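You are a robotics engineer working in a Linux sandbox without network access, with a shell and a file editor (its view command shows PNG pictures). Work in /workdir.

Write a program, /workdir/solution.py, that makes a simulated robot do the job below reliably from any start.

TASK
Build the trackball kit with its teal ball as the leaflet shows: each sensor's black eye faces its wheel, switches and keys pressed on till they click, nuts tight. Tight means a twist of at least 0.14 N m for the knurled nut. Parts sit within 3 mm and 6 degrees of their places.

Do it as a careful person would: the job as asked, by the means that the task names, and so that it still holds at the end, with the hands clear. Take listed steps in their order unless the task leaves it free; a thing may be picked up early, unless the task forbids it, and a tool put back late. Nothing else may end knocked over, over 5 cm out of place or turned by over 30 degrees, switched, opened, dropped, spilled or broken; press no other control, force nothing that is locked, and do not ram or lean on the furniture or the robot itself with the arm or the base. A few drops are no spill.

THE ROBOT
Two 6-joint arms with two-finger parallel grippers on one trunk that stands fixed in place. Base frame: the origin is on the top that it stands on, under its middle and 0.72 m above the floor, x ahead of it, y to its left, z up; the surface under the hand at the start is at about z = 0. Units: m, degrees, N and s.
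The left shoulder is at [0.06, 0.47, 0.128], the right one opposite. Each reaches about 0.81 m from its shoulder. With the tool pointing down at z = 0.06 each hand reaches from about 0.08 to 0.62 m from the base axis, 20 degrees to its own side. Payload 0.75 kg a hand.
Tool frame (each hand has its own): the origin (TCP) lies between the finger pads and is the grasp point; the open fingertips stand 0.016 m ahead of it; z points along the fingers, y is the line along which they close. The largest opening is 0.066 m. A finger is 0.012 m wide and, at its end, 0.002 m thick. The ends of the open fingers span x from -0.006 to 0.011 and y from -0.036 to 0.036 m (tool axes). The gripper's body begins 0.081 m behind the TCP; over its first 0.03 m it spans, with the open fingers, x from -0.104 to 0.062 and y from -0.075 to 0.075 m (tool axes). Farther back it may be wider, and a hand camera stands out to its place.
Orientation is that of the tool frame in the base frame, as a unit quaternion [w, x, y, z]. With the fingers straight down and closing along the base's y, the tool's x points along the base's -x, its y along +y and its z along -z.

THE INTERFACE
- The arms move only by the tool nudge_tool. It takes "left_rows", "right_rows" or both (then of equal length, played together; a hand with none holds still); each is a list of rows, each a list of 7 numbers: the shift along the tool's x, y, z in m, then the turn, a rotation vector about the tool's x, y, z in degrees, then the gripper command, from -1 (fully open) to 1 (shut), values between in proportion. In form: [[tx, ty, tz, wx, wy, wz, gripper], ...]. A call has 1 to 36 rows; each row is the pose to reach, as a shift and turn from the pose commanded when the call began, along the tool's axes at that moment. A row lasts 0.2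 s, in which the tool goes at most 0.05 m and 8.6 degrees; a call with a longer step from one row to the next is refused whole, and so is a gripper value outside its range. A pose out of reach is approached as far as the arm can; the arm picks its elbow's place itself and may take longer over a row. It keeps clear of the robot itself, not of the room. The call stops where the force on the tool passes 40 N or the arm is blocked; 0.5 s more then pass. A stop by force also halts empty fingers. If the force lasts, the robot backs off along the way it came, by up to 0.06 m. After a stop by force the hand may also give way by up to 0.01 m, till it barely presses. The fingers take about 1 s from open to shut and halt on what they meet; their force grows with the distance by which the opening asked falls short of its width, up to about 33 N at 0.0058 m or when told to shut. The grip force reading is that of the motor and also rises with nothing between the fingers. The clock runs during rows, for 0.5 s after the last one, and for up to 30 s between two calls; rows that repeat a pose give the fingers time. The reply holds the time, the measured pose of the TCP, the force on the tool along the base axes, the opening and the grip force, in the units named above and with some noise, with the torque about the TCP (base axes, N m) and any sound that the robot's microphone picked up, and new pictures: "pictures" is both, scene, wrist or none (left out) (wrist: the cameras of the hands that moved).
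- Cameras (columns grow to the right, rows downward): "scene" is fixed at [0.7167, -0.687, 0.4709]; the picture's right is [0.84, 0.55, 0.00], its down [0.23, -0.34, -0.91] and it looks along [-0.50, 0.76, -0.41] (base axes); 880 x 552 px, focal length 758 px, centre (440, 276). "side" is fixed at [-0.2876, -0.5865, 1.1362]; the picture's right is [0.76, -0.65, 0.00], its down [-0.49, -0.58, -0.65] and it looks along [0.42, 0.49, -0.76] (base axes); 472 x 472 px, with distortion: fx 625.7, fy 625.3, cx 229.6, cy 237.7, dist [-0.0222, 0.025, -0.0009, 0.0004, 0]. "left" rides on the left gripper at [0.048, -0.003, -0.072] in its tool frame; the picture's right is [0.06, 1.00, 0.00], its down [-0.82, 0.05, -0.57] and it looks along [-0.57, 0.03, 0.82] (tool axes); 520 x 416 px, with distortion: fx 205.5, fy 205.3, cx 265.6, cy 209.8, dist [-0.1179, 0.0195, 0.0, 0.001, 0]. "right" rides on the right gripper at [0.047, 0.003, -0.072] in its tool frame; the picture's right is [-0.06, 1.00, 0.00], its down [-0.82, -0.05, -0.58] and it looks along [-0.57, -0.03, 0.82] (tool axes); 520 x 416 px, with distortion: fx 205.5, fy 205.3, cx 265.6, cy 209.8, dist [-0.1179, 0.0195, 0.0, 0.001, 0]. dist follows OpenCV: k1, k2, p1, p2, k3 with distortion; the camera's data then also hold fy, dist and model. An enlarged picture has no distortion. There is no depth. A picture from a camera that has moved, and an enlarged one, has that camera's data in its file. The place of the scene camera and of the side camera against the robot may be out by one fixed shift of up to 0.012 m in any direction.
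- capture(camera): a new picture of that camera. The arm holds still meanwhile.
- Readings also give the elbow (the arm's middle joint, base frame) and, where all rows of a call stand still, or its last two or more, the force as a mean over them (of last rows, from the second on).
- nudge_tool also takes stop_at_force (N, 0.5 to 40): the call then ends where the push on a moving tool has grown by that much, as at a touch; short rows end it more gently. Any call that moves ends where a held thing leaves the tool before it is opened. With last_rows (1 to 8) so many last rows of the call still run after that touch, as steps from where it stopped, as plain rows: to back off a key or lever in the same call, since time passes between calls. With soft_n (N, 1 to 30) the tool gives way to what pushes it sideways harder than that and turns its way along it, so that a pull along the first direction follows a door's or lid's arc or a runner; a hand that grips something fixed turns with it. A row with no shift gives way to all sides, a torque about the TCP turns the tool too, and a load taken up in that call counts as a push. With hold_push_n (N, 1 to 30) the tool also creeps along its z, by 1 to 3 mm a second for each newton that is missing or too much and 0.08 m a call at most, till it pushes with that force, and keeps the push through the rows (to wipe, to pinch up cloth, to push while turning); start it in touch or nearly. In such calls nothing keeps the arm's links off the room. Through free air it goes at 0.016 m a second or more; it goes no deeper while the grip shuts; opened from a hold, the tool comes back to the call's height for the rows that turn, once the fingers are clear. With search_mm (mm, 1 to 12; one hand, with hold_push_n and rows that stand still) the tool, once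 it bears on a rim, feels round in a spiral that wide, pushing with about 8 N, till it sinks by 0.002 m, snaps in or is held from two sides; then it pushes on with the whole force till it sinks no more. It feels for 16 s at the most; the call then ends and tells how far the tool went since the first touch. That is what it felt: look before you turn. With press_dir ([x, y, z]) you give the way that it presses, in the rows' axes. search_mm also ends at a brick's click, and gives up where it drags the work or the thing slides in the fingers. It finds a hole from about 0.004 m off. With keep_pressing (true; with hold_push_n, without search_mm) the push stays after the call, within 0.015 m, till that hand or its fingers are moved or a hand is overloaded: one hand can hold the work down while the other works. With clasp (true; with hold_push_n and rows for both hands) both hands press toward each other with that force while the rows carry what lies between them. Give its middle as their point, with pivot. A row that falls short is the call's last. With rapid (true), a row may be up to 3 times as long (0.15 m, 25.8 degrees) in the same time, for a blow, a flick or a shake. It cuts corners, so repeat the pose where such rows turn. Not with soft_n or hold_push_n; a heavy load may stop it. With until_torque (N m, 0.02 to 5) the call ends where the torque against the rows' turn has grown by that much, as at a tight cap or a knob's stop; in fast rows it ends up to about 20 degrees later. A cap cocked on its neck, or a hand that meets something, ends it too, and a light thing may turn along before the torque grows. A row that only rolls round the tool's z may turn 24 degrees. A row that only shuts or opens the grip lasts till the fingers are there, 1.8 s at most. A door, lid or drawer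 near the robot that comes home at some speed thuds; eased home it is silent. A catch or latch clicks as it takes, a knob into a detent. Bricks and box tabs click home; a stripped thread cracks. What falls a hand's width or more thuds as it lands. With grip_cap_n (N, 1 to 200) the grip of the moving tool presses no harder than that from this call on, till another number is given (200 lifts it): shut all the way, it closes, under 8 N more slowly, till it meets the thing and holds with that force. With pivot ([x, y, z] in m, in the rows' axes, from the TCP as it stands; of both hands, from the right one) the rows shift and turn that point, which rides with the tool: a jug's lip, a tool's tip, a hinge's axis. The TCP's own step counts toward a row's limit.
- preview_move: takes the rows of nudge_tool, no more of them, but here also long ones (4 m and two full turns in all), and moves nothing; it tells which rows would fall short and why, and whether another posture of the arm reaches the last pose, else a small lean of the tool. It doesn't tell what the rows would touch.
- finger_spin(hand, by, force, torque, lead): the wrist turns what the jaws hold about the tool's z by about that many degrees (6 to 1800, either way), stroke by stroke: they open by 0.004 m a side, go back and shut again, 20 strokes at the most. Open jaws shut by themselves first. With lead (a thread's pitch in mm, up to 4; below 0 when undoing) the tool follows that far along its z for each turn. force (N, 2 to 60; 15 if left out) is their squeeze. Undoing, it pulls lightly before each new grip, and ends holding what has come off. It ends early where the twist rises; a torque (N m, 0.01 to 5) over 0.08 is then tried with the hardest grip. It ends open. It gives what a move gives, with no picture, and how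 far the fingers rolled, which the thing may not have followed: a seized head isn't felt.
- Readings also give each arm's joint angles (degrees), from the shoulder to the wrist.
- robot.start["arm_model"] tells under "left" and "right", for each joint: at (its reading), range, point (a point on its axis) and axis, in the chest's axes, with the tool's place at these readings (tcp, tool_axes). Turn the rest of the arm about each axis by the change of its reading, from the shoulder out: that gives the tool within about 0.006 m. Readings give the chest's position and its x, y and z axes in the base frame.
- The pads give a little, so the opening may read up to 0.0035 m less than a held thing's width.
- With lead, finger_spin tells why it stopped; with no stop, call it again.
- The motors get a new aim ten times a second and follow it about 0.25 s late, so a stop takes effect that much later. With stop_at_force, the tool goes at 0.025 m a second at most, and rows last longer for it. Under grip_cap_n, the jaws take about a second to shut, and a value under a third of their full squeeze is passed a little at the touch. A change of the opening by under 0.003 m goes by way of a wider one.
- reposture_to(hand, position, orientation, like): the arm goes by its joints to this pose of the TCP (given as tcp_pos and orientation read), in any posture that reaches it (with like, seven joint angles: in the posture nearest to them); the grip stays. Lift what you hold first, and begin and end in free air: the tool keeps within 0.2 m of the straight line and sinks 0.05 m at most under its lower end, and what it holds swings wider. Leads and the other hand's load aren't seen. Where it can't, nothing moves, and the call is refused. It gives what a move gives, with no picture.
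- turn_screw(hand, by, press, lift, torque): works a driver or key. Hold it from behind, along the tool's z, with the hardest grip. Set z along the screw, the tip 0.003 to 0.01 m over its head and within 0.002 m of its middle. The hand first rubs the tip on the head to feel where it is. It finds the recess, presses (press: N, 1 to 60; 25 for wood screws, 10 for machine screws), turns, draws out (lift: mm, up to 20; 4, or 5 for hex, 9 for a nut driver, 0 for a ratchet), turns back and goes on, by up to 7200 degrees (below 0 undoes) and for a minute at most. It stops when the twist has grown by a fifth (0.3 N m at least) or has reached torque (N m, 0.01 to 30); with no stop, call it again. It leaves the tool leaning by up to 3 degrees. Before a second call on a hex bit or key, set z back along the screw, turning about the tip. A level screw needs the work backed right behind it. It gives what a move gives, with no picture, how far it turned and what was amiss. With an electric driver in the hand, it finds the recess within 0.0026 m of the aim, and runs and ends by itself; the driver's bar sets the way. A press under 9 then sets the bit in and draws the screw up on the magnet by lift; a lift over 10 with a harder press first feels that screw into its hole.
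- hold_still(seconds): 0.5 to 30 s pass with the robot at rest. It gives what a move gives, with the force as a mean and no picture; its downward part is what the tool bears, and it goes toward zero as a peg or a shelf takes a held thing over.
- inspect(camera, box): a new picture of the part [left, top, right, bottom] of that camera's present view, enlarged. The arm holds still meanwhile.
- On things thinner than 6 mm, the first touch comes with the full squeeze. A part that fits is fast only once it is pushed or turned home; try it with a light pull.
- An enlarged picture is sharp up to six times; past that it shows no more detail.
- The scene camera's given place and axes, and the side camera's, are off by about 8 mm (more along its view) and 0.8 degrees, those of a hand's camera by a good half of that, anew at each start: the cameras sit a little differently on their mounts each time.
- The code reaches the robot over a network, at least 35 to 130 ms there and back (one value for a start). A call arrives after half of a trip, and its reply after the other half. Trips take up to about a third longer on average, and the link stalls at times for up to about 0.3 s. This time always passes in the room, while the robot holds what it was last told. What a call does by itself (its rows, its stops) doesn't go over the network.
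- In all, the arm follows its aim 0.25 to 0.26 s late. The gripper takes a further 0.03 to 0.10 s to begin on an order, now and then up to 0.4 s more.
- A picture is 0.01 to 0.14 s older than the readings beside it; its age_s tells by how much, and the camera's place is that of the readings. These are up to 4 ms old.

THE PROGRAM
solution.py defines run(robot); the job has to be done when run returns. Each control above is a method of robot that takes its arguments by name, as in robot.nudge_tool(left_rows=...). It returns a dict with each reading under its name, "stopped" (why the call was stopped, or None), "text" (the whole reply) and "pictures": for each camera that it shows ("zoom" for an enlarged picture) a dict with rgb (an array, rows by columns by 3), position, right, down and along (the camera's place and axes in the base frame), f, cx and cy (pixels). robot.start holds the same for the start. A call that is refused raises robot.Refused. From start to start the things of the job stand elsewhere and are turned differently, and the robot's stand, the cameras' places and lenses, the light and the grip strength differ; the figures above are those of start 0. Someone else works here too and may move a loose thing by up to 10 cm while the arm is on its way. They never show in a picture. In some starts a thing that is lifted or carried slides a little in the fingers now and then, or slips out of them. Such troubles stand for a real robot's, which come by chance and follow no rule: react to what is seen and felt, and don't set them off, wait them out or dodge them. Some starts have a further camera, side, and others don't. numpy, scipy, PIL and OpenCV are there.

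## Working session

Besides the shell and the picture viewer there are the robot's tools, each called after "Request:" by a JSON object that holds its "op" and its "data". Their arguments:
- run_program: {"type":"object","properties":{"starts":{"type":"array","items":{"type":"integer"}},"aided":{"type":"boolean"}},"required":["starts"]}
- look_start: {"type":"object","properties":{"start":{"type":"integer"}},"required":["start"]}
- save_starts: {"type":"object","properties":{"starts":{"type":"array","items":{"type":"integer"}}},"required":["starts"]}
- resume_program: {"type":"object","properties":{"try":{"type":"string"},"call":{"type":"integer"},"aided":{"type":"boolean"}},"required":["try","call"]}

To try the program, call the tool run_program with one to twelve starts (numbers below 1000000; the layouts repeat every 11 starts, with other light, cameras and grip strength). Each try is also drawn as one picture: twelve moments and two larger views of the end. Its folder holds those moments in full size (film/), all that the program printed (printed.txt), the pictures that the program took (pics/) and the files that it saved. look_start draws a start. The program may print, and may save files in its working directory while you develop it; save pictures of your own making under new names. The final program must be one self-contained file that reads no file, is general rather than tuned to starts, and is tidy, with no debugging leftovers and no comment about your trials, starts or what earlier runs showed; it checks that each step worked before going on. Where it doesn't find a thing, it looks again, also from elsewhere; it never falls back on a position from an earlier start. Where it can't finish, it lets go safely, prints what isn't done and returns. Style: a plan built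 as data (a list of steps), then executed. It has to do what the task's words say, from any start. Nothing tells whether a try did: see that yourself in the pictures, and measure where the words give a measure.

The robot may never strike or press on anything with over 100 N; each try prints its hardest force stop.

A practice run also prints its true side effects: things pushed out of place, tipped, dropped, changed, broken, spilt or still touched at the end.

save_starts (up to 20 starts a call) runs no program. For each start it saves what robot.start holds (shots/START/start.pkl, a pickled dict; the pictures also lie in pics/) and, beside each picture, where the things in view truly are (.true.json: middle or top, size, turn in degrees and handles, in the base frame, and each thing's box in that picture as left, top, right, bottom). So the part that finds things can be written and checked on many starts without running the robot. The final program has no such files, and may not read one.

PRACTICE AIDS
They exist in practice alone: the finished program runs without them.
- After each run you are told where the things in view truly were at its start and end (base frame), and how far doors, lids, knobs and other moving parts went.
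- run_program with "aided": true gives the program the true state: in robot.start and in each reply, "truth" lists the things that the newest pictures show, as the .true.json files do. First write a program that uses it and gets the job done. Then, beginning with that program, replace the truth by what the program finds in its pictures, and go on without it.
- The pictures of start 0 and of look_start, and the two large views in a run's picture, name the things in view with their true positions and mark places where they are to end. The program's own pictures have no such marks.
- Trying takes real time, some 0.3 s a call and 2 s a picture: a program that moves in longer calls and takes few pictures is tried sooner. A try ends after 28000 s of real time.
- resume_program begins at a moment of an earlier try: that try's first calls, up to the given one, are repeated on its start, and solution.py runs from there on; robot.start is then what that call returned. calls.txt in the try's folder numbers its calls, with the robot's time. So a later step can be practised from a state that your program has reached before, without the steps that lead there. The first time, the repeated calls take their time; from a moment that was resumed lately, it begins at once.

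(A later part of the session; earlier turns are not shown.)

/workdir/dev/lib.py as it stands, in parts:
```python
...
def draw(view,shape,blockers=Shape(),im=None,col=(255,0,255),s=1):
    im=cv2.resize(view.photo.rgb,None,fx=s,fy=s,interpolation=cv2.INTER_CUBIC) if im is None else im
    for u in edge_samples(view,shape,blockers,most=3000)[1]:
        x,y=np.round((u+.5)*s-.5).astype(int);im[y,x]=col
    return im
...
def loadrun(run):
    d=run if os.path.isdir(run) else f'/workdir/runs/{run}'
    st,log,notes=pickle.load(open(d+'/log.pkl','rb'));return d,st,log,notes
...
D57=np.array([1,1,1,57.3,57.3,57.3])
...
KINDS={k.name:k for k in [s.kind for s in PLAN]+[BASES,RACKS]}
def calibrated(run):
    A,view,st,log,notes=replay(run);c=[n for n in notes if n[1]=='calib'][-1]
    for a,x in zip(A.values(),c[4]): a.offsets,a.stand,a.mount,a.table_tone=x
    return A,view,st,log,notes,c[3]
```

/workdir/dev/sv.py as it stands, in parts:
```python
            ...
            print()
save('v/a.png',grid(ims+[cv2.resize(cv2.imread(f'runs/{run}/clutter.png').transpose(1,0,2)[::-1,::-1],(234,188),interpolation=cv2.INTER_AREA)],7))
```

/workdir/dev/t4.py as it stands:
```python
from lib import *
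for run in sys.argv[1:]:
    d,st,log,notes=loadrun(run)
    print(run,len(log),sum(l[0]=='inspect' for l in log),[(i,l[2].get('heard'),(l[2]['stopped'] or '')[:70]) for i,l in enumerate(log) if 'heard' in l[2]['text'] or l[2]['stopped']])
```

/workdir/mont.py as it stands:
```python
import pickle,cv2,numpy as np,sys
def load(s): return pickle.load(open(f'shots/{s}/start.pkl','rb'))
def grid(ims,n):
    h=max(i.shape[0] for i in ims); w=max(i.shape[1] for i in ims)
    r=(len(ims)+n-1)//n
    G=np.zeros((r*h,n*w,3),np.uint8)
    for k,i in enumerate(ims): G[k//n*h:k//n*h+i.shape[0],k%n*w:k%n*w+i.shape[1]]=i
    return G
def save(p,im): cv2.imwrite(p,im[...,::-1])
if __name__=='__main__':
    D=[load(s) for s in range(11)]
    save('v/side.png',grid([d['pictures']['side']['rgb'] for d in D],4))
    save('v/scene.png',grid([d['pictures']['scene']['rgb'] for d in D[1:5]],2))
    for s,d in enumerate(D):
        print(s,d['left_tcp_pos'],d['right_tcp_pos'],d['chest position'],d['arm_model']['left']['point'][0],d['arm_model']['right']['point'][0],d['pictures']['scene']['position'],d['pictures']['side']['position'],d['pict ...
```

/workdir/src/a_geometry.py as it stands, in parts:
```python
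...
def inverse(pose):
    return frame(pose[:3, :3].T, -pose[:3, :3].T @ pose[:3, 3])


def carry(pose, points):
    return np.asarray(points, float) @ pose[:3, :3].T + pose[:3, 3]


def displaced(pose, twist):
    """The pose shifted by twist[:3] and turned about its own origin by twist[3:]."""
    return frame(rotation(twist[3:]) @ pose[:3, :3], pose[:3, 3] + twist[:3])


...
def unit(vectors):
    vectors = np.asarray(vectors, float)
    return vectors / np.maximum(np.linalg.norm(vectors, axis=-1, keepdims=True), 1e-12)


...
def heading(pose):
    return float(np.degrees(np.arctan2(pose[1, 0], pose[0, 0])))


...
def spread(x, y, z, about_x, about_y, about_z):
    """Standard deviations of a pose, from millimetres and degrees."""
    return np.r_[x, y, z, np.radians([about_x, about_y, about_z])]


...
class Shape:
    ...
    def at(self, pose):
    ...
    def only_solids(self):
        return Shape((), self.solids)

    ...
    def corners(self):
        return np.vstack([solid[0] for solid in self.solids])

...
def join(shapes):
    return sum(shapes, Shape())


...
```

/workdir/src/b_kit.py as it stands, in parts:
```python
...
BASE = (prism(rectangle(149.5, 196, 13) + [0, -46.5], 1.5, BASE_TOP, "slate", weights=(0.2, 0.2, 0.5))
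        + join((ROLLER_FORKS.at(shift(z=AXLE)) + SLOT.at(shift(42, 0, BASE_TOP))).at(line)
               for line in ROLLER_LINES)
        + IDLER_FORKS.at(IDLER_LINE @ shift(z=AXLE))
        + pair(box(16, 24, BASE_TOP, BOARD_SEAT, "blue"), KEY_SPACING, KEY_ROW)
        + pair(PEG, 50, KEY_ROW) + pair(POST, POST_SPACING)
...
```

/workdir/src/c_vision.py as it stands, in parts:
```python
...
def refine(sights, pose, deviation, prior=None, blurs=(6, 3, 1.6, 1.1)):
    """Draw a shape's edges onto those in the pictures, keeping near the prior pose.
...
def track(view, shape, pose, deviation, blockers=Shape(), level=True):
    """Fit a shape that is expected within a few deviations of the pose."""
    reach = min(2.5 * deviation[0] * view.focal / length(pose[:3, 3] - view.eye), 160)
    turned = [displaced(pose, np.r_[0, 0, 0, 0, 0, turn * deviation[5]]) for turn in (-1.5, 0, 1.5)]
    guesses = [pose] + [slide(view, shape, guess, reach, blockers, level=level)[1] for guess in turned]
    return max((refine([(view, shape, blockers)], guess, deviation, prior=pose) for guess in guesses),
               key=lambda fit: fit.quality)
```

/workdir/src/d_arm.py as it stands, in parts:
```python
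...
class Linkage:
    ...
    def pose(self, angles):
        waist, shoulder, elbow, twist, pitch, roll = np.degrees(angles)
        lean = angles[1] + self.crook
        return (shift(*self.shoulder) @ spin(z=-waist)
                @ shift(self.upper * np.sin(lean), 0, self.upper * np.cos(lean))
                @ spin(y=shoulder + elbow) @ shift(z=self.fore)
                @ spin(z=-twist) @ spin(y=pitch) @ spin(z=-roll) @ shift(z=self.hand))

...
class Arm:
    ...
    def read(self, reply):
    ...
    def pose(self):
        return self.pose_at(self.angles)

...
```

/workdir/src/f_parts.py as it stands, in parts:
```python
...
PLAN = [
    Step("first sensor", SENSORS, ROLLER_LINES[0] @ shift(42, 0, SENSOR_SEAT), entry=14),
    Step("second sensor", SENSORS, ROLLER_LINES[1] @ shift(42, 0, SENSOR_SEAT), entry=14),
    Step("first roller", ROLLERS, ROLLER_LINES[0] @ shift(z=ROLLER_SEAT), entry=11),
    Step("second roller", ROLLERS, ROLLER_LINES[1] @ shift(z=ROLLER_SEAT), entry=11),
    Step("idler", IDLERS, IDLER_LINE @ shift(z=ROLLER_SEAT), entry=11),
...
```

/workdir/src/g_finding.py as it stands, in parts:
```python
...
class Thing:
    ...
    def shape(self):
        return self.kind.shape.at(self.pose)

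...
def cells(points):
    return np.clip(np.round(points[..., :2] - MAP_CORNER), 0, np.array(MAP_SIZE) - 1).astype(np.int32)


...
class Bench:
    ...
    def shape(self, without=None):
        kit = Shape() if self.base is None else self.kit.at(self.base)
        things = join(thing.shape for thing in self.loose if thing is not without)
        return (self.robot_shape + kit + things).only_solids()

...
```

```bash
cd /workdir/dev; awk 'NR%8==0' mem.log | tr '\n' ';'; echo; for s in 220 221 222 223 224 225 226 227 228 229 230; do python lg.py 022_start$s "" cpu; done | tr '\n' ' '; for s in 220 223 226 229 225; do python lg.py 022_start$s rest route,seated,kit,info | head -3 | cut -c1-420; done
```

```text
16:44 1560 23 2.53;16:52 1745 23 1.07;17:00 1843 23 0.77;17:08 1467 17 0.48;17:16 1458 17 0.60;17:24 685 8 0.20;17:32 486 3 0.05;17:40 478 3 0.31;17:48 286 1 0.06;
CPU 118.0 256.0;  CPU 101.0 249.0;  CPU 105.0 246.0;  CPU 126.0 202.0;  CPU 103.0 200.0;  CPU 100.0 257.0;  CPU 120.0 244.0;  CPU 154.0 253.0;  CPU 253.0 263.0;  CPU 129.0 250.0;  CPU 125.0 265.0;  
== wrist rest right c11 w38 g7.0 7.0  @1022; kit 0.74 [0.1 1.1 0.4 0.1 0.2 -0.2]; kit 0.72 [0.4 -0.1 0.4 -0.1 -0.2 -0.2]; INFO left -0.2 ; kit 0.78 [-0.1 -0.4 -1.1 0.2 -0.2 0.4]; SEATED [-0.2 -0.4 1.7 -0.7 3.2 0.2]; INFO follow 0.6 -0.2 0.6 0.2 -0.0 -0.0 0.0; INFO follow 0.6 0.0 -0.1 -0.3 -0.0 -0.0 -0.0; 
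== wrist rest left c11 w38 g7.0 7.0  @1070; kit 0.71 [-0.2 -0.3 0.5 -0.2 -0.5 -0.0]; kit 0.71 [0.0 0.1 0.0 -0.0 -0.0 0.0]; INFO left -1.2 ; kit 0.74 [1.0 0.4 -1.0 0.2 -0.0 -0.1]; SEATED [-0.6 -0.7 1.8 -0.5 2.9 0.6]; INFO follow 0.6 -1.0 -0.3 0.5 -0.0 -0.0 0.0; INFO follow 0.6 0.0 -0.2 -0.2 -0.0 -0.0 -0.0; 

== wrist rest right c11 w38 g7.0 7.0  @1026; kit 0.77 [-0.2 0.4 0.7 0.4 0.0 0.2]; kit 0.77 [0.2 0.2 0.4 0.3 -0.1 -0.0]; INFO left 1.2 ; kit 0.75 [0.1 0.4 -0.7 -0.5 -0.0 -0.0]; SEATED [1.1 -0.6 1.1 -0.6 -3.0 -0.5]; INFO follow 0.7 0.1 -1.4 -0.1 -0.0 0.0 -0.0; INFO follow 0.7 0.1 0.1 -0.2 -0.0 0.0 -0.0; 
== wrist rest left c11 w38 g7.0 7.0  @1071; kit 0.72 [0.2 -0.2 0.4 -0.1 -0.5 0.8]; kit 0.70 [-0.4 0.1 0.2 -0.0 0.1 -0.4]; INFO left 0.4 ; kit 0.75 [0.0 1.1 -0.3 -0.0 -0.0 -0.7]; SEATED [-0.1 -0.3 1.6 -0.5 3.1 1.0]; INFO follow 0.7 -0.3 -0.7 0.3 -0.0 0.0 0.0; INFO follow 0.7 0.0 -0.2 -0.1 -0.0 0.0 -0.0; 

== wrist rest right c10 w38 g7.0 7.0  @1078; kit 0.62 [-0.8 -0.6 -0.3 0.3 -0.3 -0.4]; kit 0.68 [0.1 -0.4 1.3 -0.1 0.1 0.1]; INFO left 0.2 ; kit 0.70 [-0.4 -0.1 -0.8 -0.1 0.3 -0.2]; SEATED [-0.1 0.2 3.4 0.5 1.6 0.4]; INFO follow 0.6 0.0 0.6 -0.1 0.0 0.0 -0.0; INFO follow 0.6 0.0 -0.1 -0.5 0.0 0.0 0.0; 
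== wrist rest right c10 w38 g7.0 7.0  @1122; kit 0.66 [0.6 0.5 -0.8 0.2 -0.4 0.2]; kit 0.66 [-0.1 -0.3 0.2 -0.1 0.2 -0.2]; INFO left 2.0 ; kit 0.71 [-0.4 0.3 -2.0 0.2 0.0 -0.0]; SEATED [0.1 -1.5 5.9 -0.5 1.5 0.3]; INFO follow 0.6 -0.0 -0.3 -0.3 0.0 0.0 0.0; INFO follow 0.6 0.1 0.1 -0.2 0.0 0.0 0.0; 

== wrist rest right c21 w38 g7.0 7.0 RELAY 158.0 -46.0 @1134; 
== wrist rest left c10 w38 g7.0 7.0  @1161; INFO follow 0.7 0.3 0.0 -0.2 -0.0 0.0 0.0; INFO follow 0.7 0.1 -0.0 -0.2 -0.0 0.0 0.0; 

== wrist rest right c21 w38 g7.0 7.0 RELAY 306.0 -198.0 @1072; 
== wrist rest right c10 w38 g7.0 7.0  @1097; kit 0.75 [0.7 0.7 1.0 0.7 -0.2 0.2]; kit 0.73 [-0.5 -0.4 0.1 0.1 0.0 0.2]; INFO left -0.1 ; kit 0.77 [0.4 -0.3 -0.7 -0.3 -0.1 0.3]; SEATED [-0.5 -0.5 -1.5 -2.4 0.8 -0.7]; 
```

```bash
cd /workdir/dev; cat > pm.py <<'E'
from lib import *
# pm.py run:call ... : pictures with the fit noted right after them, from several runs
ims=[];C={}
for a in sys.argv[2:]:
    run,c=a.split(':');run=f'{sys.argv[1]}_start{run}'
    if run not in C: C[run]=calibrated(run)
    A,view,st,log,notes,base=C[run]
    if c[0]=='s': c=[n[0] for n in notes if n[1]=='setback'][int(c[1:])]
    c=int(c)
    while log[c-1][0]!='inspect': c-=1
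    v=view(c-1);im=v.rgb.copy()
    for n in notes:
        if n[0]==c and n[1] in('measure','load'): draw(v,KINDS[n[2]].shape.at(n[4]),im=im)
        if n[0]==c and n[1]=='kit': draw(v,(BASE+join(s.kind.shape.at(s.seat) for s in PLAN[:n[5]])).at(n[3]),im=im)
        if n[1]=='lead' and n[5]==c-1: k,l,p=max(n[4],key=lambda x:x[1]);draw(v,KINDS[k].shape.at(p),im=im)
    cv2.putText(im,f'{run[-3:]}:{c}',(2,16),0,.6,(255,255,255),2);ims.append(im)
save('v/a.png',grid(ims,3 if len(ims)!=4 else 2))
E
python pm.py 022 220:s1 220:s2 226:s1 226:s2 229:s2 229:s3
```

```text
(no output)
```

View /workdir/dev/v/a.png

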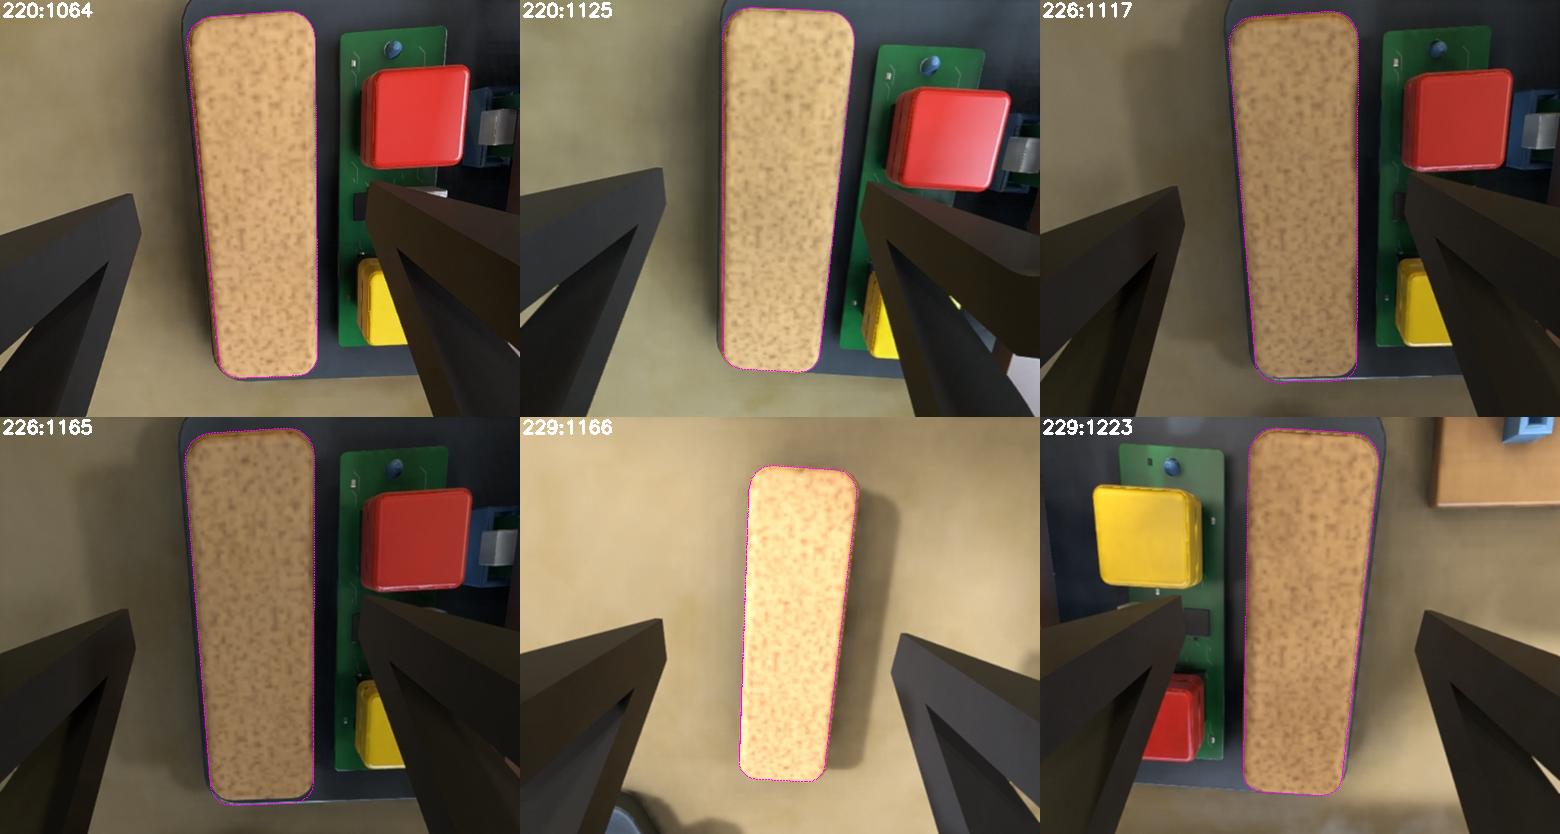

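```bash
cd /workdir/dev; cat > ss.py <<'E'
from lib import *
from collections import defaultdict
S=defaultdict(list)
for run in sorted(glob.glob(f'/workdir/runs/{sys.argv[1]}_*')):
    A,view,st,log,notes,base=calibrated(run)
    for i,n in enumerate(notes):
        if n[1]=='seated':
            m,k=notes[i-1],notes[i-2];kind=KINDS[m[2]];P=m[4];seat=displaced(inverse(k[3])@P,-n[3]);v=view(n[0]-1)
            a,b=carry(P,kind.hull),carry(k[3]@seat,kind.hull);ray=unit(b-v.eye);al=((a-b)*ray).sum(1);ac=np.linalg.norm(np.cross(a-b,ray),axis=1)
            kit=(BASE+join(s.kind.shape.at(s.seat) for s in PLAN[:k[5]])).at(k[3]).only_solids()
            q0=refine([(v,kind.shape,kit)],P,spread(.1,.1,.1,.1,.1,.1),blurs=(1.1,)).quality
            q1=track(v,kind.shape,k[3]@seat,spread(.7,.7,.3,.3,.3,3),kit).quality
            S[n[2].split()[-1]].append(f'{run[-2:]}:{ac.max():.1f}/{-al.mean():.1f}/{q0*100:.0f}{(q1-q0)*100:+.0f}')
for k in S: print(k,*S[k])
E
python ss.py 022;  python pm.py 022 229:s0 229:s1 230:s3 220:s0 223:s0 226:s0 227:s0 228:s5 230:s0
```

```text
sensor 20:0.5/-0.0/80-0 20:0.4/-0.4/79-0 21:0.6/-0.0/77-0 21:0.7/0.1/81-0 22:0.2/-0.3/76-0 22:0.6/0.3/76+0 23:0.7/-0.5/79-3 23:2.3/0.5/66+13 24:1.0/0.3/76+0 24:0.4/-0.3/79-0 25:0.3/0.5/72+0 25:0.6/-0.2/79+0 26:1.1/-0.4/80-3 26:0.5/-0.2/81-1 27:0.8/1.5/81-2 27:1.1/-0.7/81-1 28:0.5/0.7/73+1 28:0.5/0.2/80+0 29:1.5/0.3/79-7 29:0.5/0.2/74+0 30:1.0/0.2/80-6 30:0.5/0.0/81+0
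roller 20:0.6/0.3/69-0 20:0.4/0.5/67-0 21:0.5/0.5/75-0 21:0.5/0.2/72-1 22:0.8/0.4/68-0 23:1.0/0.1/74+0 23:0.4/0.4/77-0 24:0.3/0.1/74-0 24:1.1/-0.0/71+0 25:0.6/0.3/67-0 25:0.4/0.4/71-0 26:1.9/-0.1/72+0 26:1.1/-0.2/74+0 27:0.8/-0.2/71-0 27:0.7/0.1/71-1 28:0.9/0.0/61+0 28:0.9/0.3/60-1 29:0.5/0.4/64-0 29:0.7/0.4/71-0 30:0.7/0.0/68-0 30:0.5/0.7/76-0
idler 20:0.5/0.4/77-0 21:0.2/0.1/82+1 23:0.6/-2.8/81-8 24:0.7/-0.5/81-0 25:0.4/-0.6/77-1 26:0.5/0.4/80-0 27:0.4/-0.2/79-1 28:0.3/0.5/73-0 29:0.6/-0.1/77-0 30:0.9/2.5/75-5
board 20:0.5/0.1/82-0 21:0.4/-0.3/82-0 23:0.7/0.2/83-0 24:0.8/-0.1/85-1 25:0.6/0.1/87-0 26:0.9/0.7/81-1 27:0.8/-0.2/87-0 28:0.4/0.2/83-0 29:0.6/0.4/80-1 30:0.5/0.1/81+0
switch 20:0.7/1.9/82-6 20:0.9/1.6/84-10 21:0.9/1.6/80-2 21:0.3/1.5/80+0 23:0.8/1.1/80-1 23:0.5/1.6/82-6 24:0.7/1.5/82-5 24:0.9/0.6/84-2 25:0.3/1.6/78-2 25:0.7/1.8/79-4 26:2.2/1.9/81-12 26:1.2/1.7/79-3 27:0.7/1.9/81-7 27:0.8/1.2/84-6 28:0.6/1.4/82-4 28:0.7/1.6/83-1 29:1.1/1.8/77-5 29:1.0/1.5/79-6 30:0.6/1.3/80-1 30:0.7/2.5/83-5
key 20:1.5/2.6/82-9 20:0.9/-0.6/85-1 21:0.7/-1.9/77+2 23:0.8/1.4/78-2 23:1.0/1.8/73+5 24:0.8/1.5/86-4 24:0.4/0.3/85-1 25:0.4/1.0/83-1 25:0.4/-0.1/80-2 26:1.1/1.5/81-1 26:0.7/0.7/84-1 27:0.5/0.7/82+6 27:0.6/-0.6/80+0 28:1.0/1.2/78-3 28:0.4/-0.4/79-0 29:0.5/0.8/85-2 29:1.0/-0.3/83-4 30:0.4/0.8/88-1 30:0.4/1.2/90-2
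plate 20:0.6/-0.7/83-1 23:2.2/-1.4/82-1 24:2.6/-0.7/85-2 25:1.3/-1.4/83-1 26:1.2/-1.1/84-0 27:1.2/-0.8/84-1 28:1.0/-0.8/80-1 29:1.1/-0.4/82-0 30:1.0/-0.4/79-0
nut 20:2.0/-0.5/68-0 20:3.4/-0.8/58-1 20:1.3/-0.0/71-0 20:1.3/-0.4/68-1 23:1.1/0.0/78-0 23:0.9/-1.0/81-1 23:1.6/0.6/78-1 23:1.5/0.0/80-0 24:0.7/0.3/71-0 24:1.2/-0.6/72-0 25:1.7/0.5/78-0 25:2.1/-0.1/80-0 25:1.4/0.6/77-1 25:1.3/-0.0/80-1 26:1.2/-0.5/70-1 26:2.1/-0.4/71-1 26:0.9/0.9/71-2 26:1.3/-0.4/71-1 27:3.3/0.2/77-0 27:2.1/-0.4/78-1 27:1.0/1.1/76-2 27:1.1/0.1/61-0 28:1.3/0.7/64-4 28:2.5/0.2/63-0 28:2.5/-0.3/67+0 28:2.1/-0.6/71-3 29:0.8/0.3/67-3 29:1.6/4.3/62-3 29:1.4/4.4/62+4 29:1.4/0.3/63-2 29:2.4/0.1/69-0 30:2.1/0.6/67-1 30:2.4/-0.6/81-1 30:1.1/1.1/73-2 30:0.8/0.2/69-0
ring 20:0.3/0.2/82-0 23:1.1/0.9/84+0 25:0.5/0.2/82+0 26:1.0/0.2/84+0 27:1.1/0.4/84-1 28:0.8/0.5/81-0 29:2.3/3.7/81-32 29:1.4/0.6/83-0 30:0.5/0.6/83+0
ball 20:0.8/0.5/87-0 23:1.9/2.6/86+2 25:1.6/0.7/85-0 26:1.6/2.5/85+0 27:1.3/0.9/88-1 28:1.2/-1.2/72-3 29:0.9/-0.1/86-0 30:2.5/3.0/80-3
rest 20:1.5/1.6/87+3 20:2.2/1.8/86+3 20:2.0/0.9/85+3 20:1.9/1.5/85+3 20:2.1/1.3/85+3 23:2.2/1.3/81-10 23:1.8/1.6/83-2 23:1.9/1.3/83-4 23:2.4/1.9/82+2 23:2.1/1.2/84-8 25:1.7/-1.5/88-3 26:1.5/3.2/87-17 26:3.2/5.6/88-26 26:3.5/5.1/88-24 26:3.2/5.7/89-31 26:3.3/3.2/89-17 29:1.4/2.8/83-16 29:1.6/2.9/81-11 29:1.2/2.7/82-11 29:1.9/3.0/83-18
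```

View /workdir/dev/v/a.png

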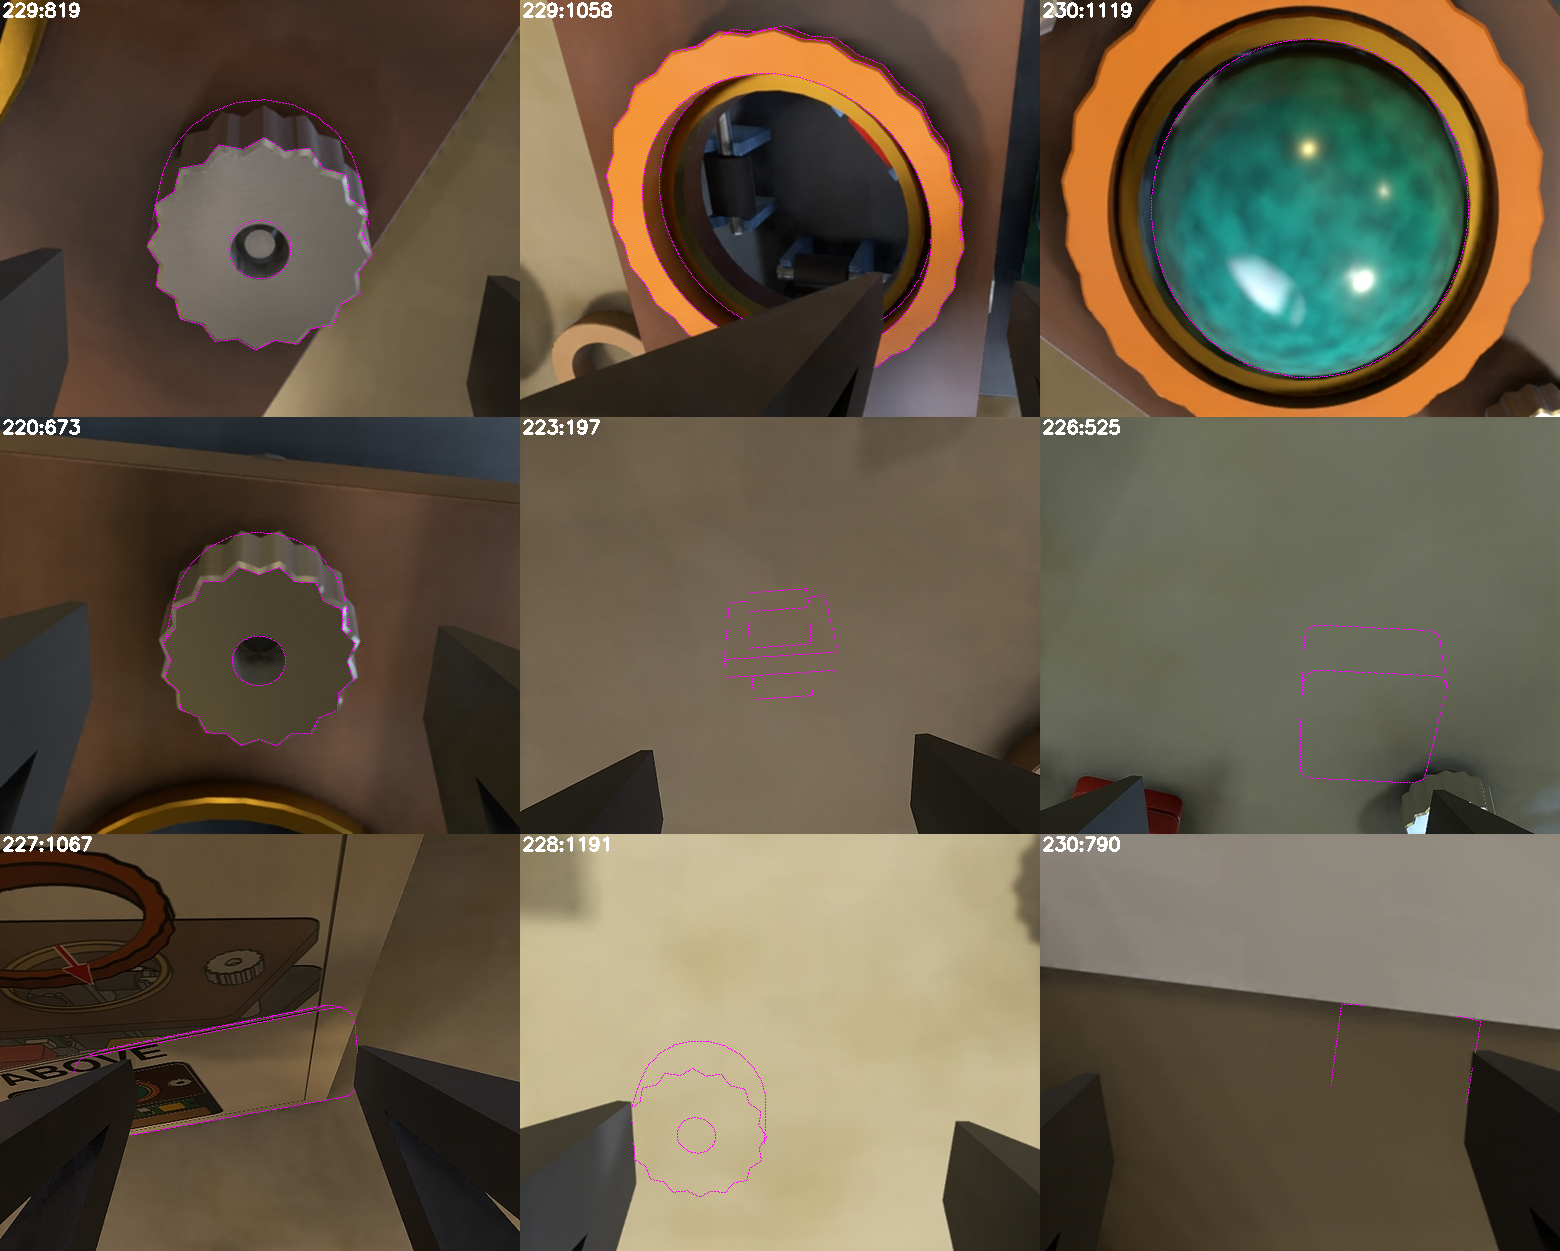

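```bash
cd /workdir/dev; cat > cm.py <<'E'
from lib import *
# cm.py prefix start... : scene picture + clutter map with loose things
ims=[]
for s in sys.argv[2:]:
    run=f'{sys.argv[1]}_start{s}';d,st,log,notes=loadrun(run)
    c=cv2.imread(d+'/clutter.png');n=[n for n in notes if n[1]=='loose'][0];base=[n for n in notes if n[1]=='calib'][-1][3]
    for k,l,p in n[2]+[('base',1,base)]:
        cv2.polylines(c,[cv2.convexHull(cells(KINDS[k].shape.at(p).corners()))],True,(0,255,0) if l>.45 else (255,0,0),3)
    c=np.ascontiguousarray(c.transpose(1,0,2)[::-1,::-1])[50:900,100:1400];c=cv2.resize(c,(660,414),interpolation=cv2.INTER_AREA);cv2.putText(c,s,(2,16),0,.6,(255,255,255),2)
    f=sorted(glob.glob(d+'/film/*.png'))[0];ims+=[cv2.resize(load(f),(660,414),interpolation=cv2.INTER_AREA),c]
save('v/a.png',grid(ims,2))
E
python cm.py 022 224 227 230
```

```text
Traceback (most recent call last):
  File "/workdir/dev/cm.py", line 10, in <module>
    f=sorted(glob.glob(d+'/film/*.png'))[0];ims+=[cv2.resize(load(f),(660,414),interpolation=cv2.INTER_AREA),c]
                                                             ~~~~^^^
  File "/workdir/mont.py", line 2, in load
    def load(s): return pickle.load(open(f'shots/{s}/start.pkl','rb'))
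                                    ~~~~^^^^^^^^^^^^^^^^^^^^^^^^^^^^^
FileNotFoundError: [Errno 2] No such file or directory: 'shots//workdir/runs/022_start224/film/00_0s.png/start.pkl'
```

View /workdir/dev/v/a.png

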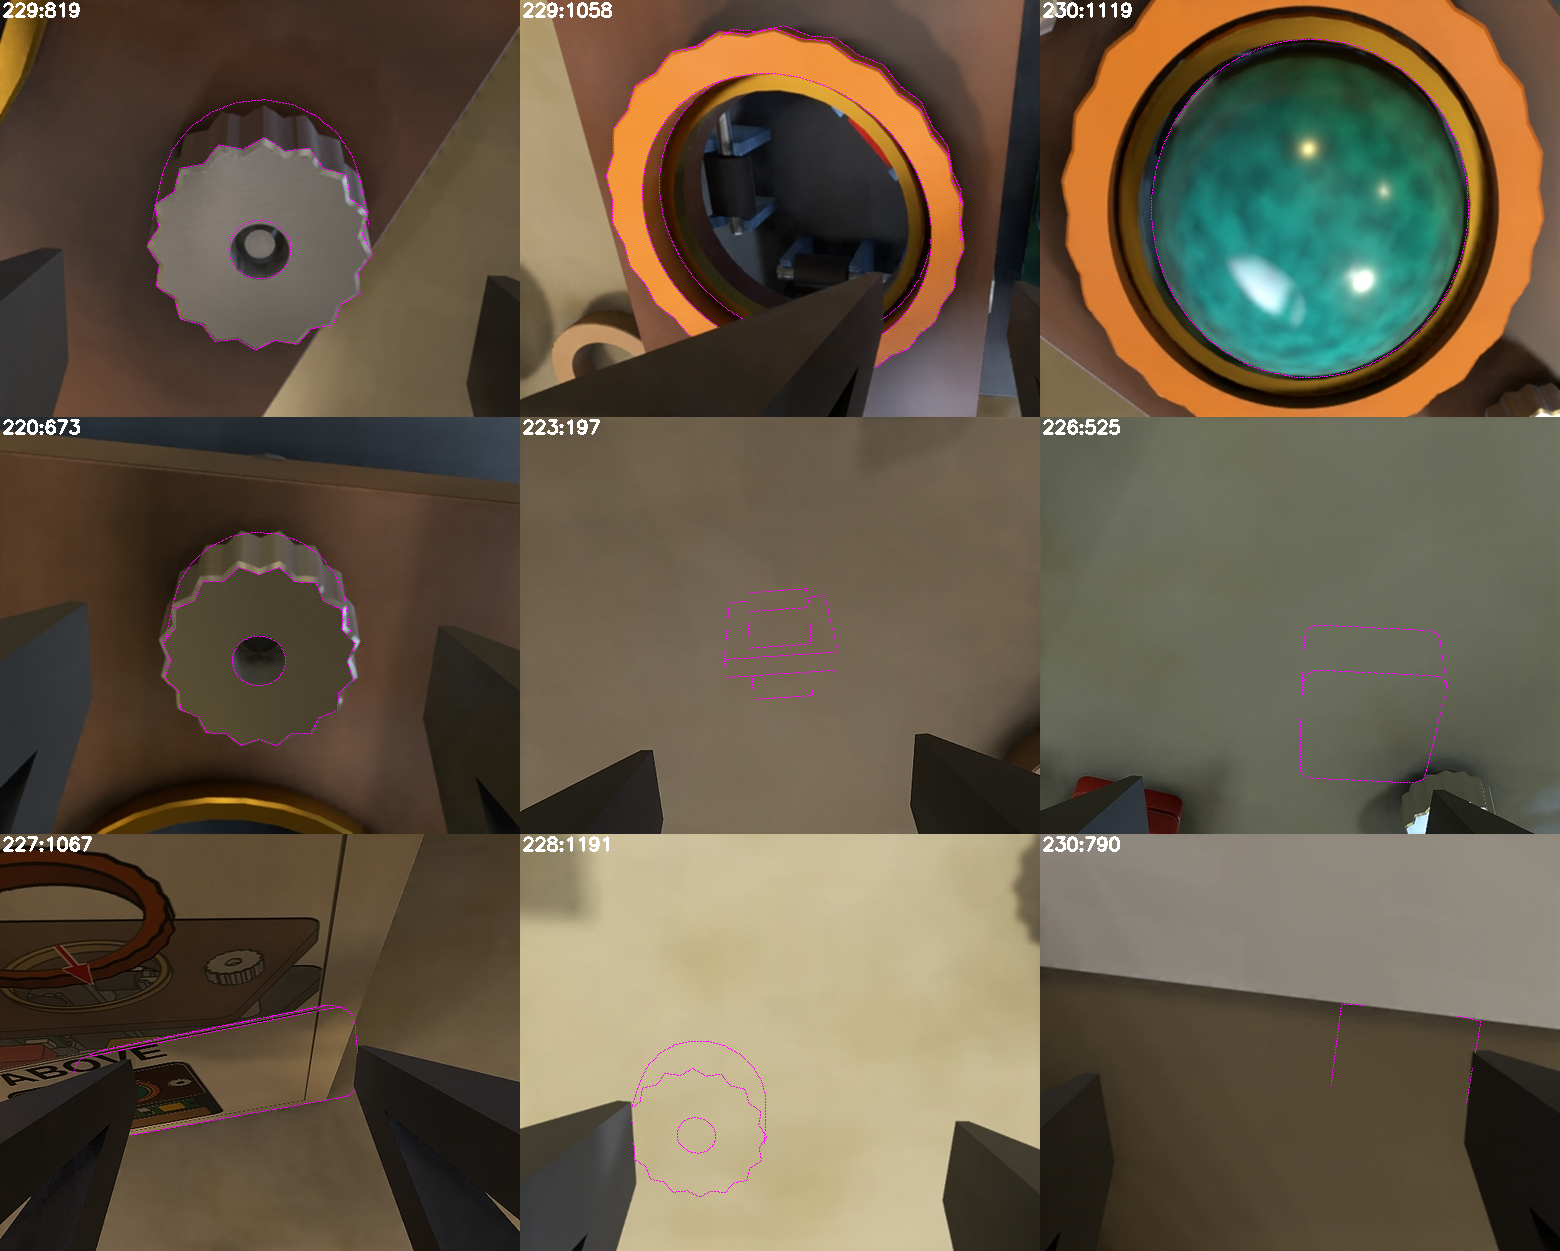

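```bash
cd /workdir/dev; sed -i 's/cv2.resize(load(f)/cv2.resize(cv2.imread(f)[...,::-1]/' cm.py; python cm.py 022 224 227 230 && echo ok
```

```text
ok
```

View /workdir/dev/v/a.png

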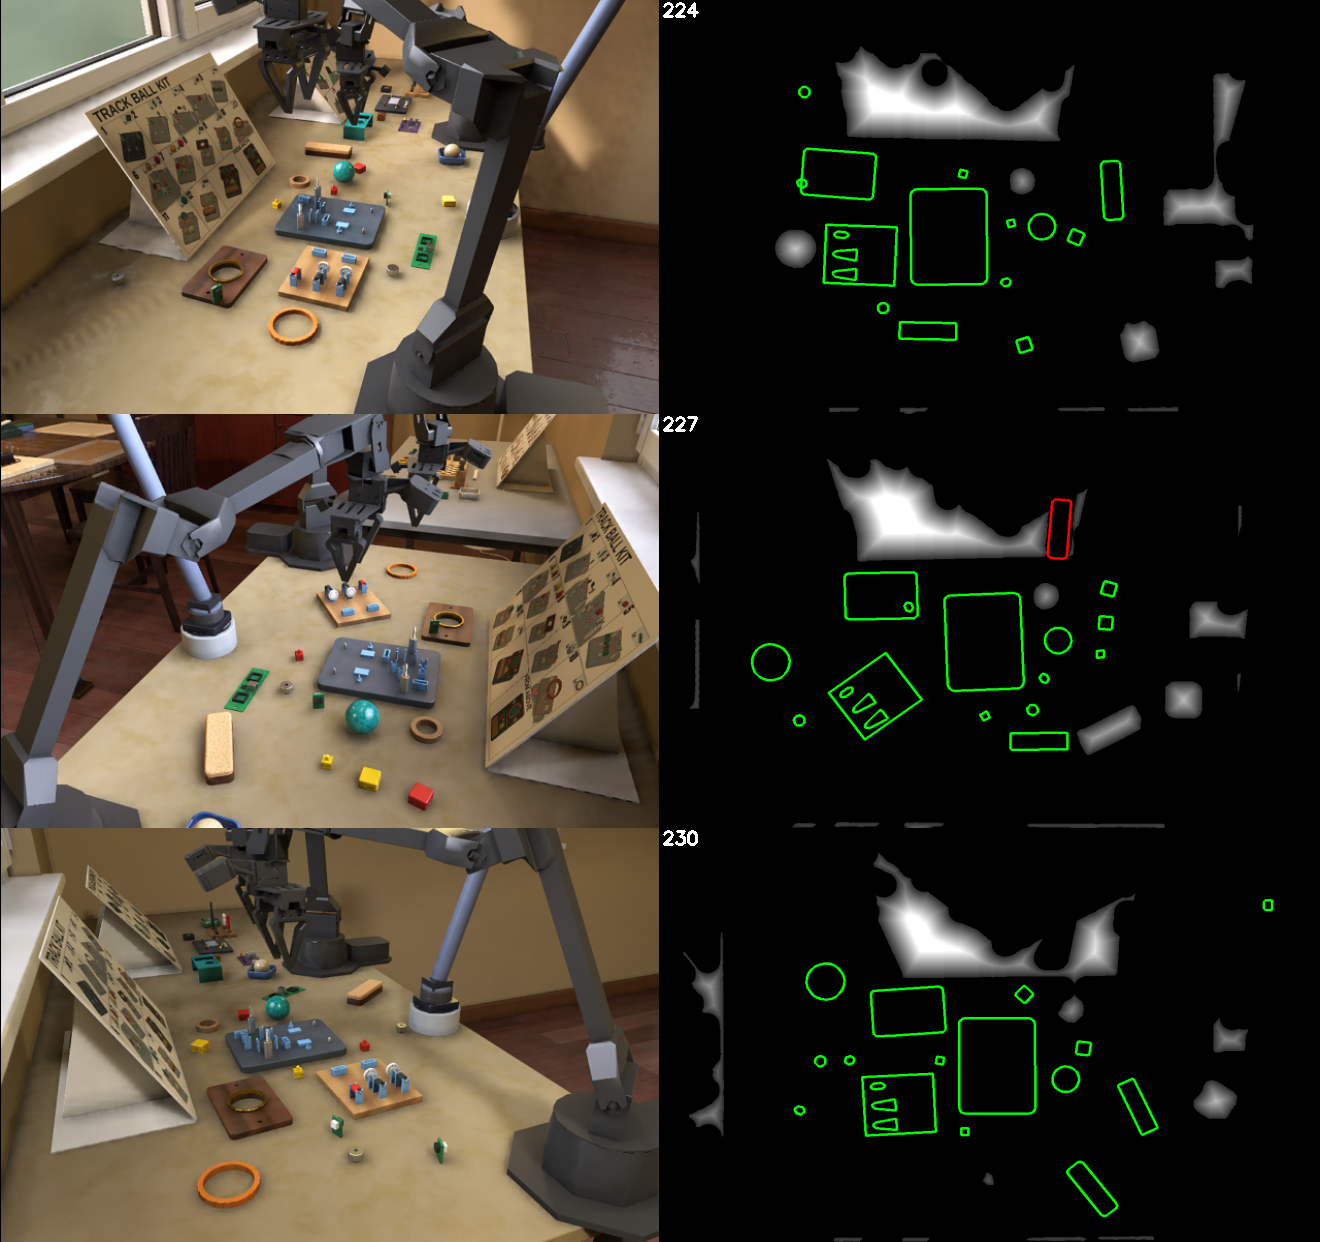

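```bash
cd /workdir/dev; python lg.py 022_start224 "second nut" route,measure,setback | cut -c1-200; python - <<'E'
from lib import *
A,view,st,log,notes,base=calibrated('022_start224')
for n in notes:
    if n[1]=='route' and n[2]=='second nut': print(n[8].round(2));break
for i,l in enumerate(log):
    if l[2]['stopped'] and 'force' in l[2]['stopped']: a=A['left'];a.read(l[2]);print(i,a.pose[:3].round(2).T.tolist(),l[2]['left_force'],l[2]['left_joint angles'],l[2]['time'])
for s in (221,222,228):
    A,view,st,log,notes,base=calibrated(f'022_start{s}');print(s,base[:2,3],heading(base))
    for n in notes:
        if n[1]=='setback': print('  ',n[0],n[2][:50])
        if n[1]=='info' and n[2]=='follow' and abs(n[4][:2]).max()>3: print('    follow',n[0],round(n[3],2),n[4]*D57)
        if n[1]=='kit' and (n[2]<.55 or abs(n[4][:3]).max()>3): print('    kit',n[0],round(n[2],2),n[3][:3,3],n[5])
E
ls ../runs/022_start224/film ../runs/022_start221/film
```

```text
== second nut left c5 w22 g7.0 7.0  @863; SETBACK stopped in row 14 (left hand): the force on the tool passed its limit at 48 N (the readings are from after the stop); the commanded pose is now the me
== second nut left c5 w22 g7.0 7.0  @870; SETBACK stopped in row 20 (left hand): the force on the tool passed its limit at 52 N (the readings are from after the stop); the commanded pose is now the me
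== second nut left c5 w22 g7.0 7.0  @877; SETBACK stopped in row 20 (left hand): the force on the tool passed its limit at 40 N (the readings are from after the stop); the commanded pose is now the me
== second nut left c5 w22 g7.0 7.0  @884; meas 0.67 z-2.0 [0.4 -0.9 -2.0 -0.4 0.7 -0.0] @887; meas 0.69 z-2.4 [-0.0 -0.0 -0.4 -0.2 0.1 -0.2] @889; SETBACK stopped in row 1 (left hand): the force on th
== second nut left c5 w22 g7.0 7.0  @906; SETBACK stopped in row 20 (left hand): the force on the tool passed its limit at 47 N (the readings are from after the stop); the commanded pose is now the me
[[-0.92  0.38  0.   -0.  ]
 [ 0.38  0.92 -0.    0.  ]
 [-0.    0.   -1.   22.  ]
 [ 0.    0.    0.    1.  ]]
864 [[-0.98, 0.19, 0.03], [0.19, 0.98, -0.01], [-0.03, -0.01, -1.0], [580.1, 342.64, 107.62]] [7.9, -1.2, 5.2] [12.7, 40.7, 0.0, 50.9, 3.2, 90.7, 6.6] 1026.5
871 [[-1.0, 0.03, 0.03], [0.03, 1.0, 0.01], [-0.03, 0.01, -1.0], [585.34, 349.01, 113.84]] [6.1, -2.4, 6.0] [12.3, 41.4, 0.0, 48.2, 2.2, 92.4, 15.1] 1042.0
878 [[-1.0, 0.03, 0.0], [0.03, 1.0, 0.0], [-0.0, 0.0, -1.0], [588.34, 346.48, 113.2]] [6.7, -2.0, 5.5] [12.5, 41.1, 0.0, 49.0, 2.2, 90.5, 15.4] 1056.9
900 [[-0.98, 0.13, -0.13], [0.13, 0.99, 0.02], [0.13, -0.0, -0.99], [612.36, 363.54, 100.81]] [-12.1, 1.9, -2.5] [10.7, 39.5, 0.0, 54.6, 0.9, 79.0, 7.7] 1084.5
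907 [[-1.0, 0.03, 0.03], [0.03, 1.0, -0.01], [-0.03, -0.01, -1.0], [585.04, 340.86, 115.69]] [8.5, -2.1, 5.2] [12.7, 42.1, 0.0, 46.6, 3.3, 93.4, 15.9] 1099.9
221 [354.48  -1.8 ] -90.5840958362838
    kit 686 0.44 [355.56  -2.25   0.48] 9
    kit 699 0.44 [355.67  -2.33   0.57] 9
    kit 713 0.4 [355.79  -2.25   1.04] 9
   713 the base is not where it was seen
    kit 744 0.39 [354.75  -3.     0.12] 9
   744 the base is not where it was seen
    kit 774 0.38 [355.64  -2.2    0.32] 9
   774 the base is not where it was seen
    kit 804 0.38 [355.9   -2.05   1.11] 9
   804 the base is not where it was seen
    kit 834 0.4 [355.5   -1.77   0.06] 9
   834 the base is not where it was seen
222 [336.38 -11.27] -92.37728332021825
    kit 287 0.05 [337.72  -5.37  -0.39] 3
   287 the base is not where it was seen
    follow 292 0.47 [   6.85 -106.94   -0.27   -0.05    0.02  -45.11]
   309 the slotted roller is not where it was seen
   469 the slotted roller is not where it was seen
   496 the slotted roller is not where it was seen
   649 the slotted roller is not where it was seen
228 [349.7  -15.97] -86.5741030516748
   346 no hand can get hold of the slotted roller
    kit 623 0.09 [340.24 -17.51   1.48] 4
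   623 the base is not where it was seen
    follow 630 0.44 [ -6.09 -77.78  -0.15   0.11  -0.07 -24.64]
   672 no hand can get hold of the idler
   810 no hand can get hold of the yellow switch
   826 no hand can get hold of the yellow switch
   1191 the nut is not where it was seen
    kit 1380 0.73 [344.44 -98.91  -0.78] 11
   1659 no hand can get hold of the wrist rest
   1733 no hand can get hold of the wrist rest
   1782 no hand can get hold of the wrist rest
   1851 no hand can get hold of the wrist rest
   1920 no hand can get hold of the wrist rest
../runs/022_start221/film:
00_0s.png
01_41s.png
02_80s.png
03_106s.png
04_163s.png
05_255s.png
06_352s.png
07_500s.png
08_685s.png
09_805s.png
10_947s.png
11_1099s.png

../runs/022_start224/film:
00_0s.png
01_41s.png
02_84s.png
03_129s.png
04_186s.png
05_293s.png
06_364s.png
07_502s.png
08_689s.png
09_849s.png
10_992s.png
11_1113s.png
```

```bash
cd /workdir/dev; python lg.py 022_start221 "key" route,measure,shut,kit,seated,setback | head -4 | cut -c1-900; python t4.py 022_start221; python - <<'E'
from lib import *
ims=[cv2.resize(cv2.imread(f)[...,::-1],(770,483),interpolation=cv2.INTER_AREA) for f in sorted(glob.glob('/workdir/runs/022_start221/film/*'))[8:11]+['/workdir/runs/022_start224/film/11_1113s.png']]
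save('v/a.png',grid(ims,2))
E
```

```text
== red key left c3 w26 g7.0 7.0  @596; meas 0.83 z-2.8 [-0.1 -0.6 -2.9 -0.2 -0.6 0.2] @601; meas 0.82 z-2.5 [-0.1 -0.3 0.3 0.0 0.1 0.1] @603; meas 0.79 z-1.8 [0.2 0.0 0.7 -0.2 -0.2 0.0] @608; shut 25.4; kit 0.69 [-0.8 -0.1 0.8 0.4 0.0 -0.2]; kit 0.69 [-0.1 0.0 -0.4 -0.1 -0.0 -0.0]; kit 0.70 [0.1 -0.1 0.3 0.1 0.0 0.1]; meas 0.77 z36.3 [0.1 -0.7 -1.7 1.3 -1.0 0.0] @639; SEATED [0.7 0.1 -1.7 1.0 1.3 0.0]; 
== yellow key right c3 w26 g7.0 7.0  @639; meas 0.79 z0.9 [1.6 0.4 0.4 0.6 -1.0 -0.0] @645; meas 0.71 z-0.6 [-0.7 0.6 -1.5 0.4 -1.0 0.1] @647; meas 0.79 z-0.6 [-0.0 0.0 0.0 -0.3 -1.0 -0.1] @652; shut 25.3; kit 0.65 [0.8 -1.0 0.2 0.0 0.0 0.2]; kit 0.62 [0.3 0.6 0.5 0.2 -0.1 -0.0]; kit 0.44 [-0.2 0.3 -0.3 -0.3 0.0 -0.3]; kit 0.44 [0.0 0.2 0.1 -0.1 -0.0 -0.2]; kit 0.40 [0.0 -0.1 0.1 0.2 -0.2 0.1]; SETBACK the base is not where it was seen @713; 
== yellow key right c3 w26 g7.0 7.0  @727; meas 0.80 z17.2 [-0.4 -0.2 -0.3 -0.3 1.1 -1.6] @730; meas 0.78 z16.8 [0.3 0.0 -0.5 0.5 0.4 0.3] @732; meas 0.71 z17.0 [0.1 -0.2 0.2 -1.2 1.1 0.3] @737; shut 25.4; kit 0.39 [0.2 -0.6 0.4 -0.4 0.1 -0.0]; SETBACK the base is not where it was seen @744; 
022_start221 850 263 [(541, 'snap', ''), (584, 'snap', ''), (627, 'snap', ''), (679, 'snap', '')]
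```

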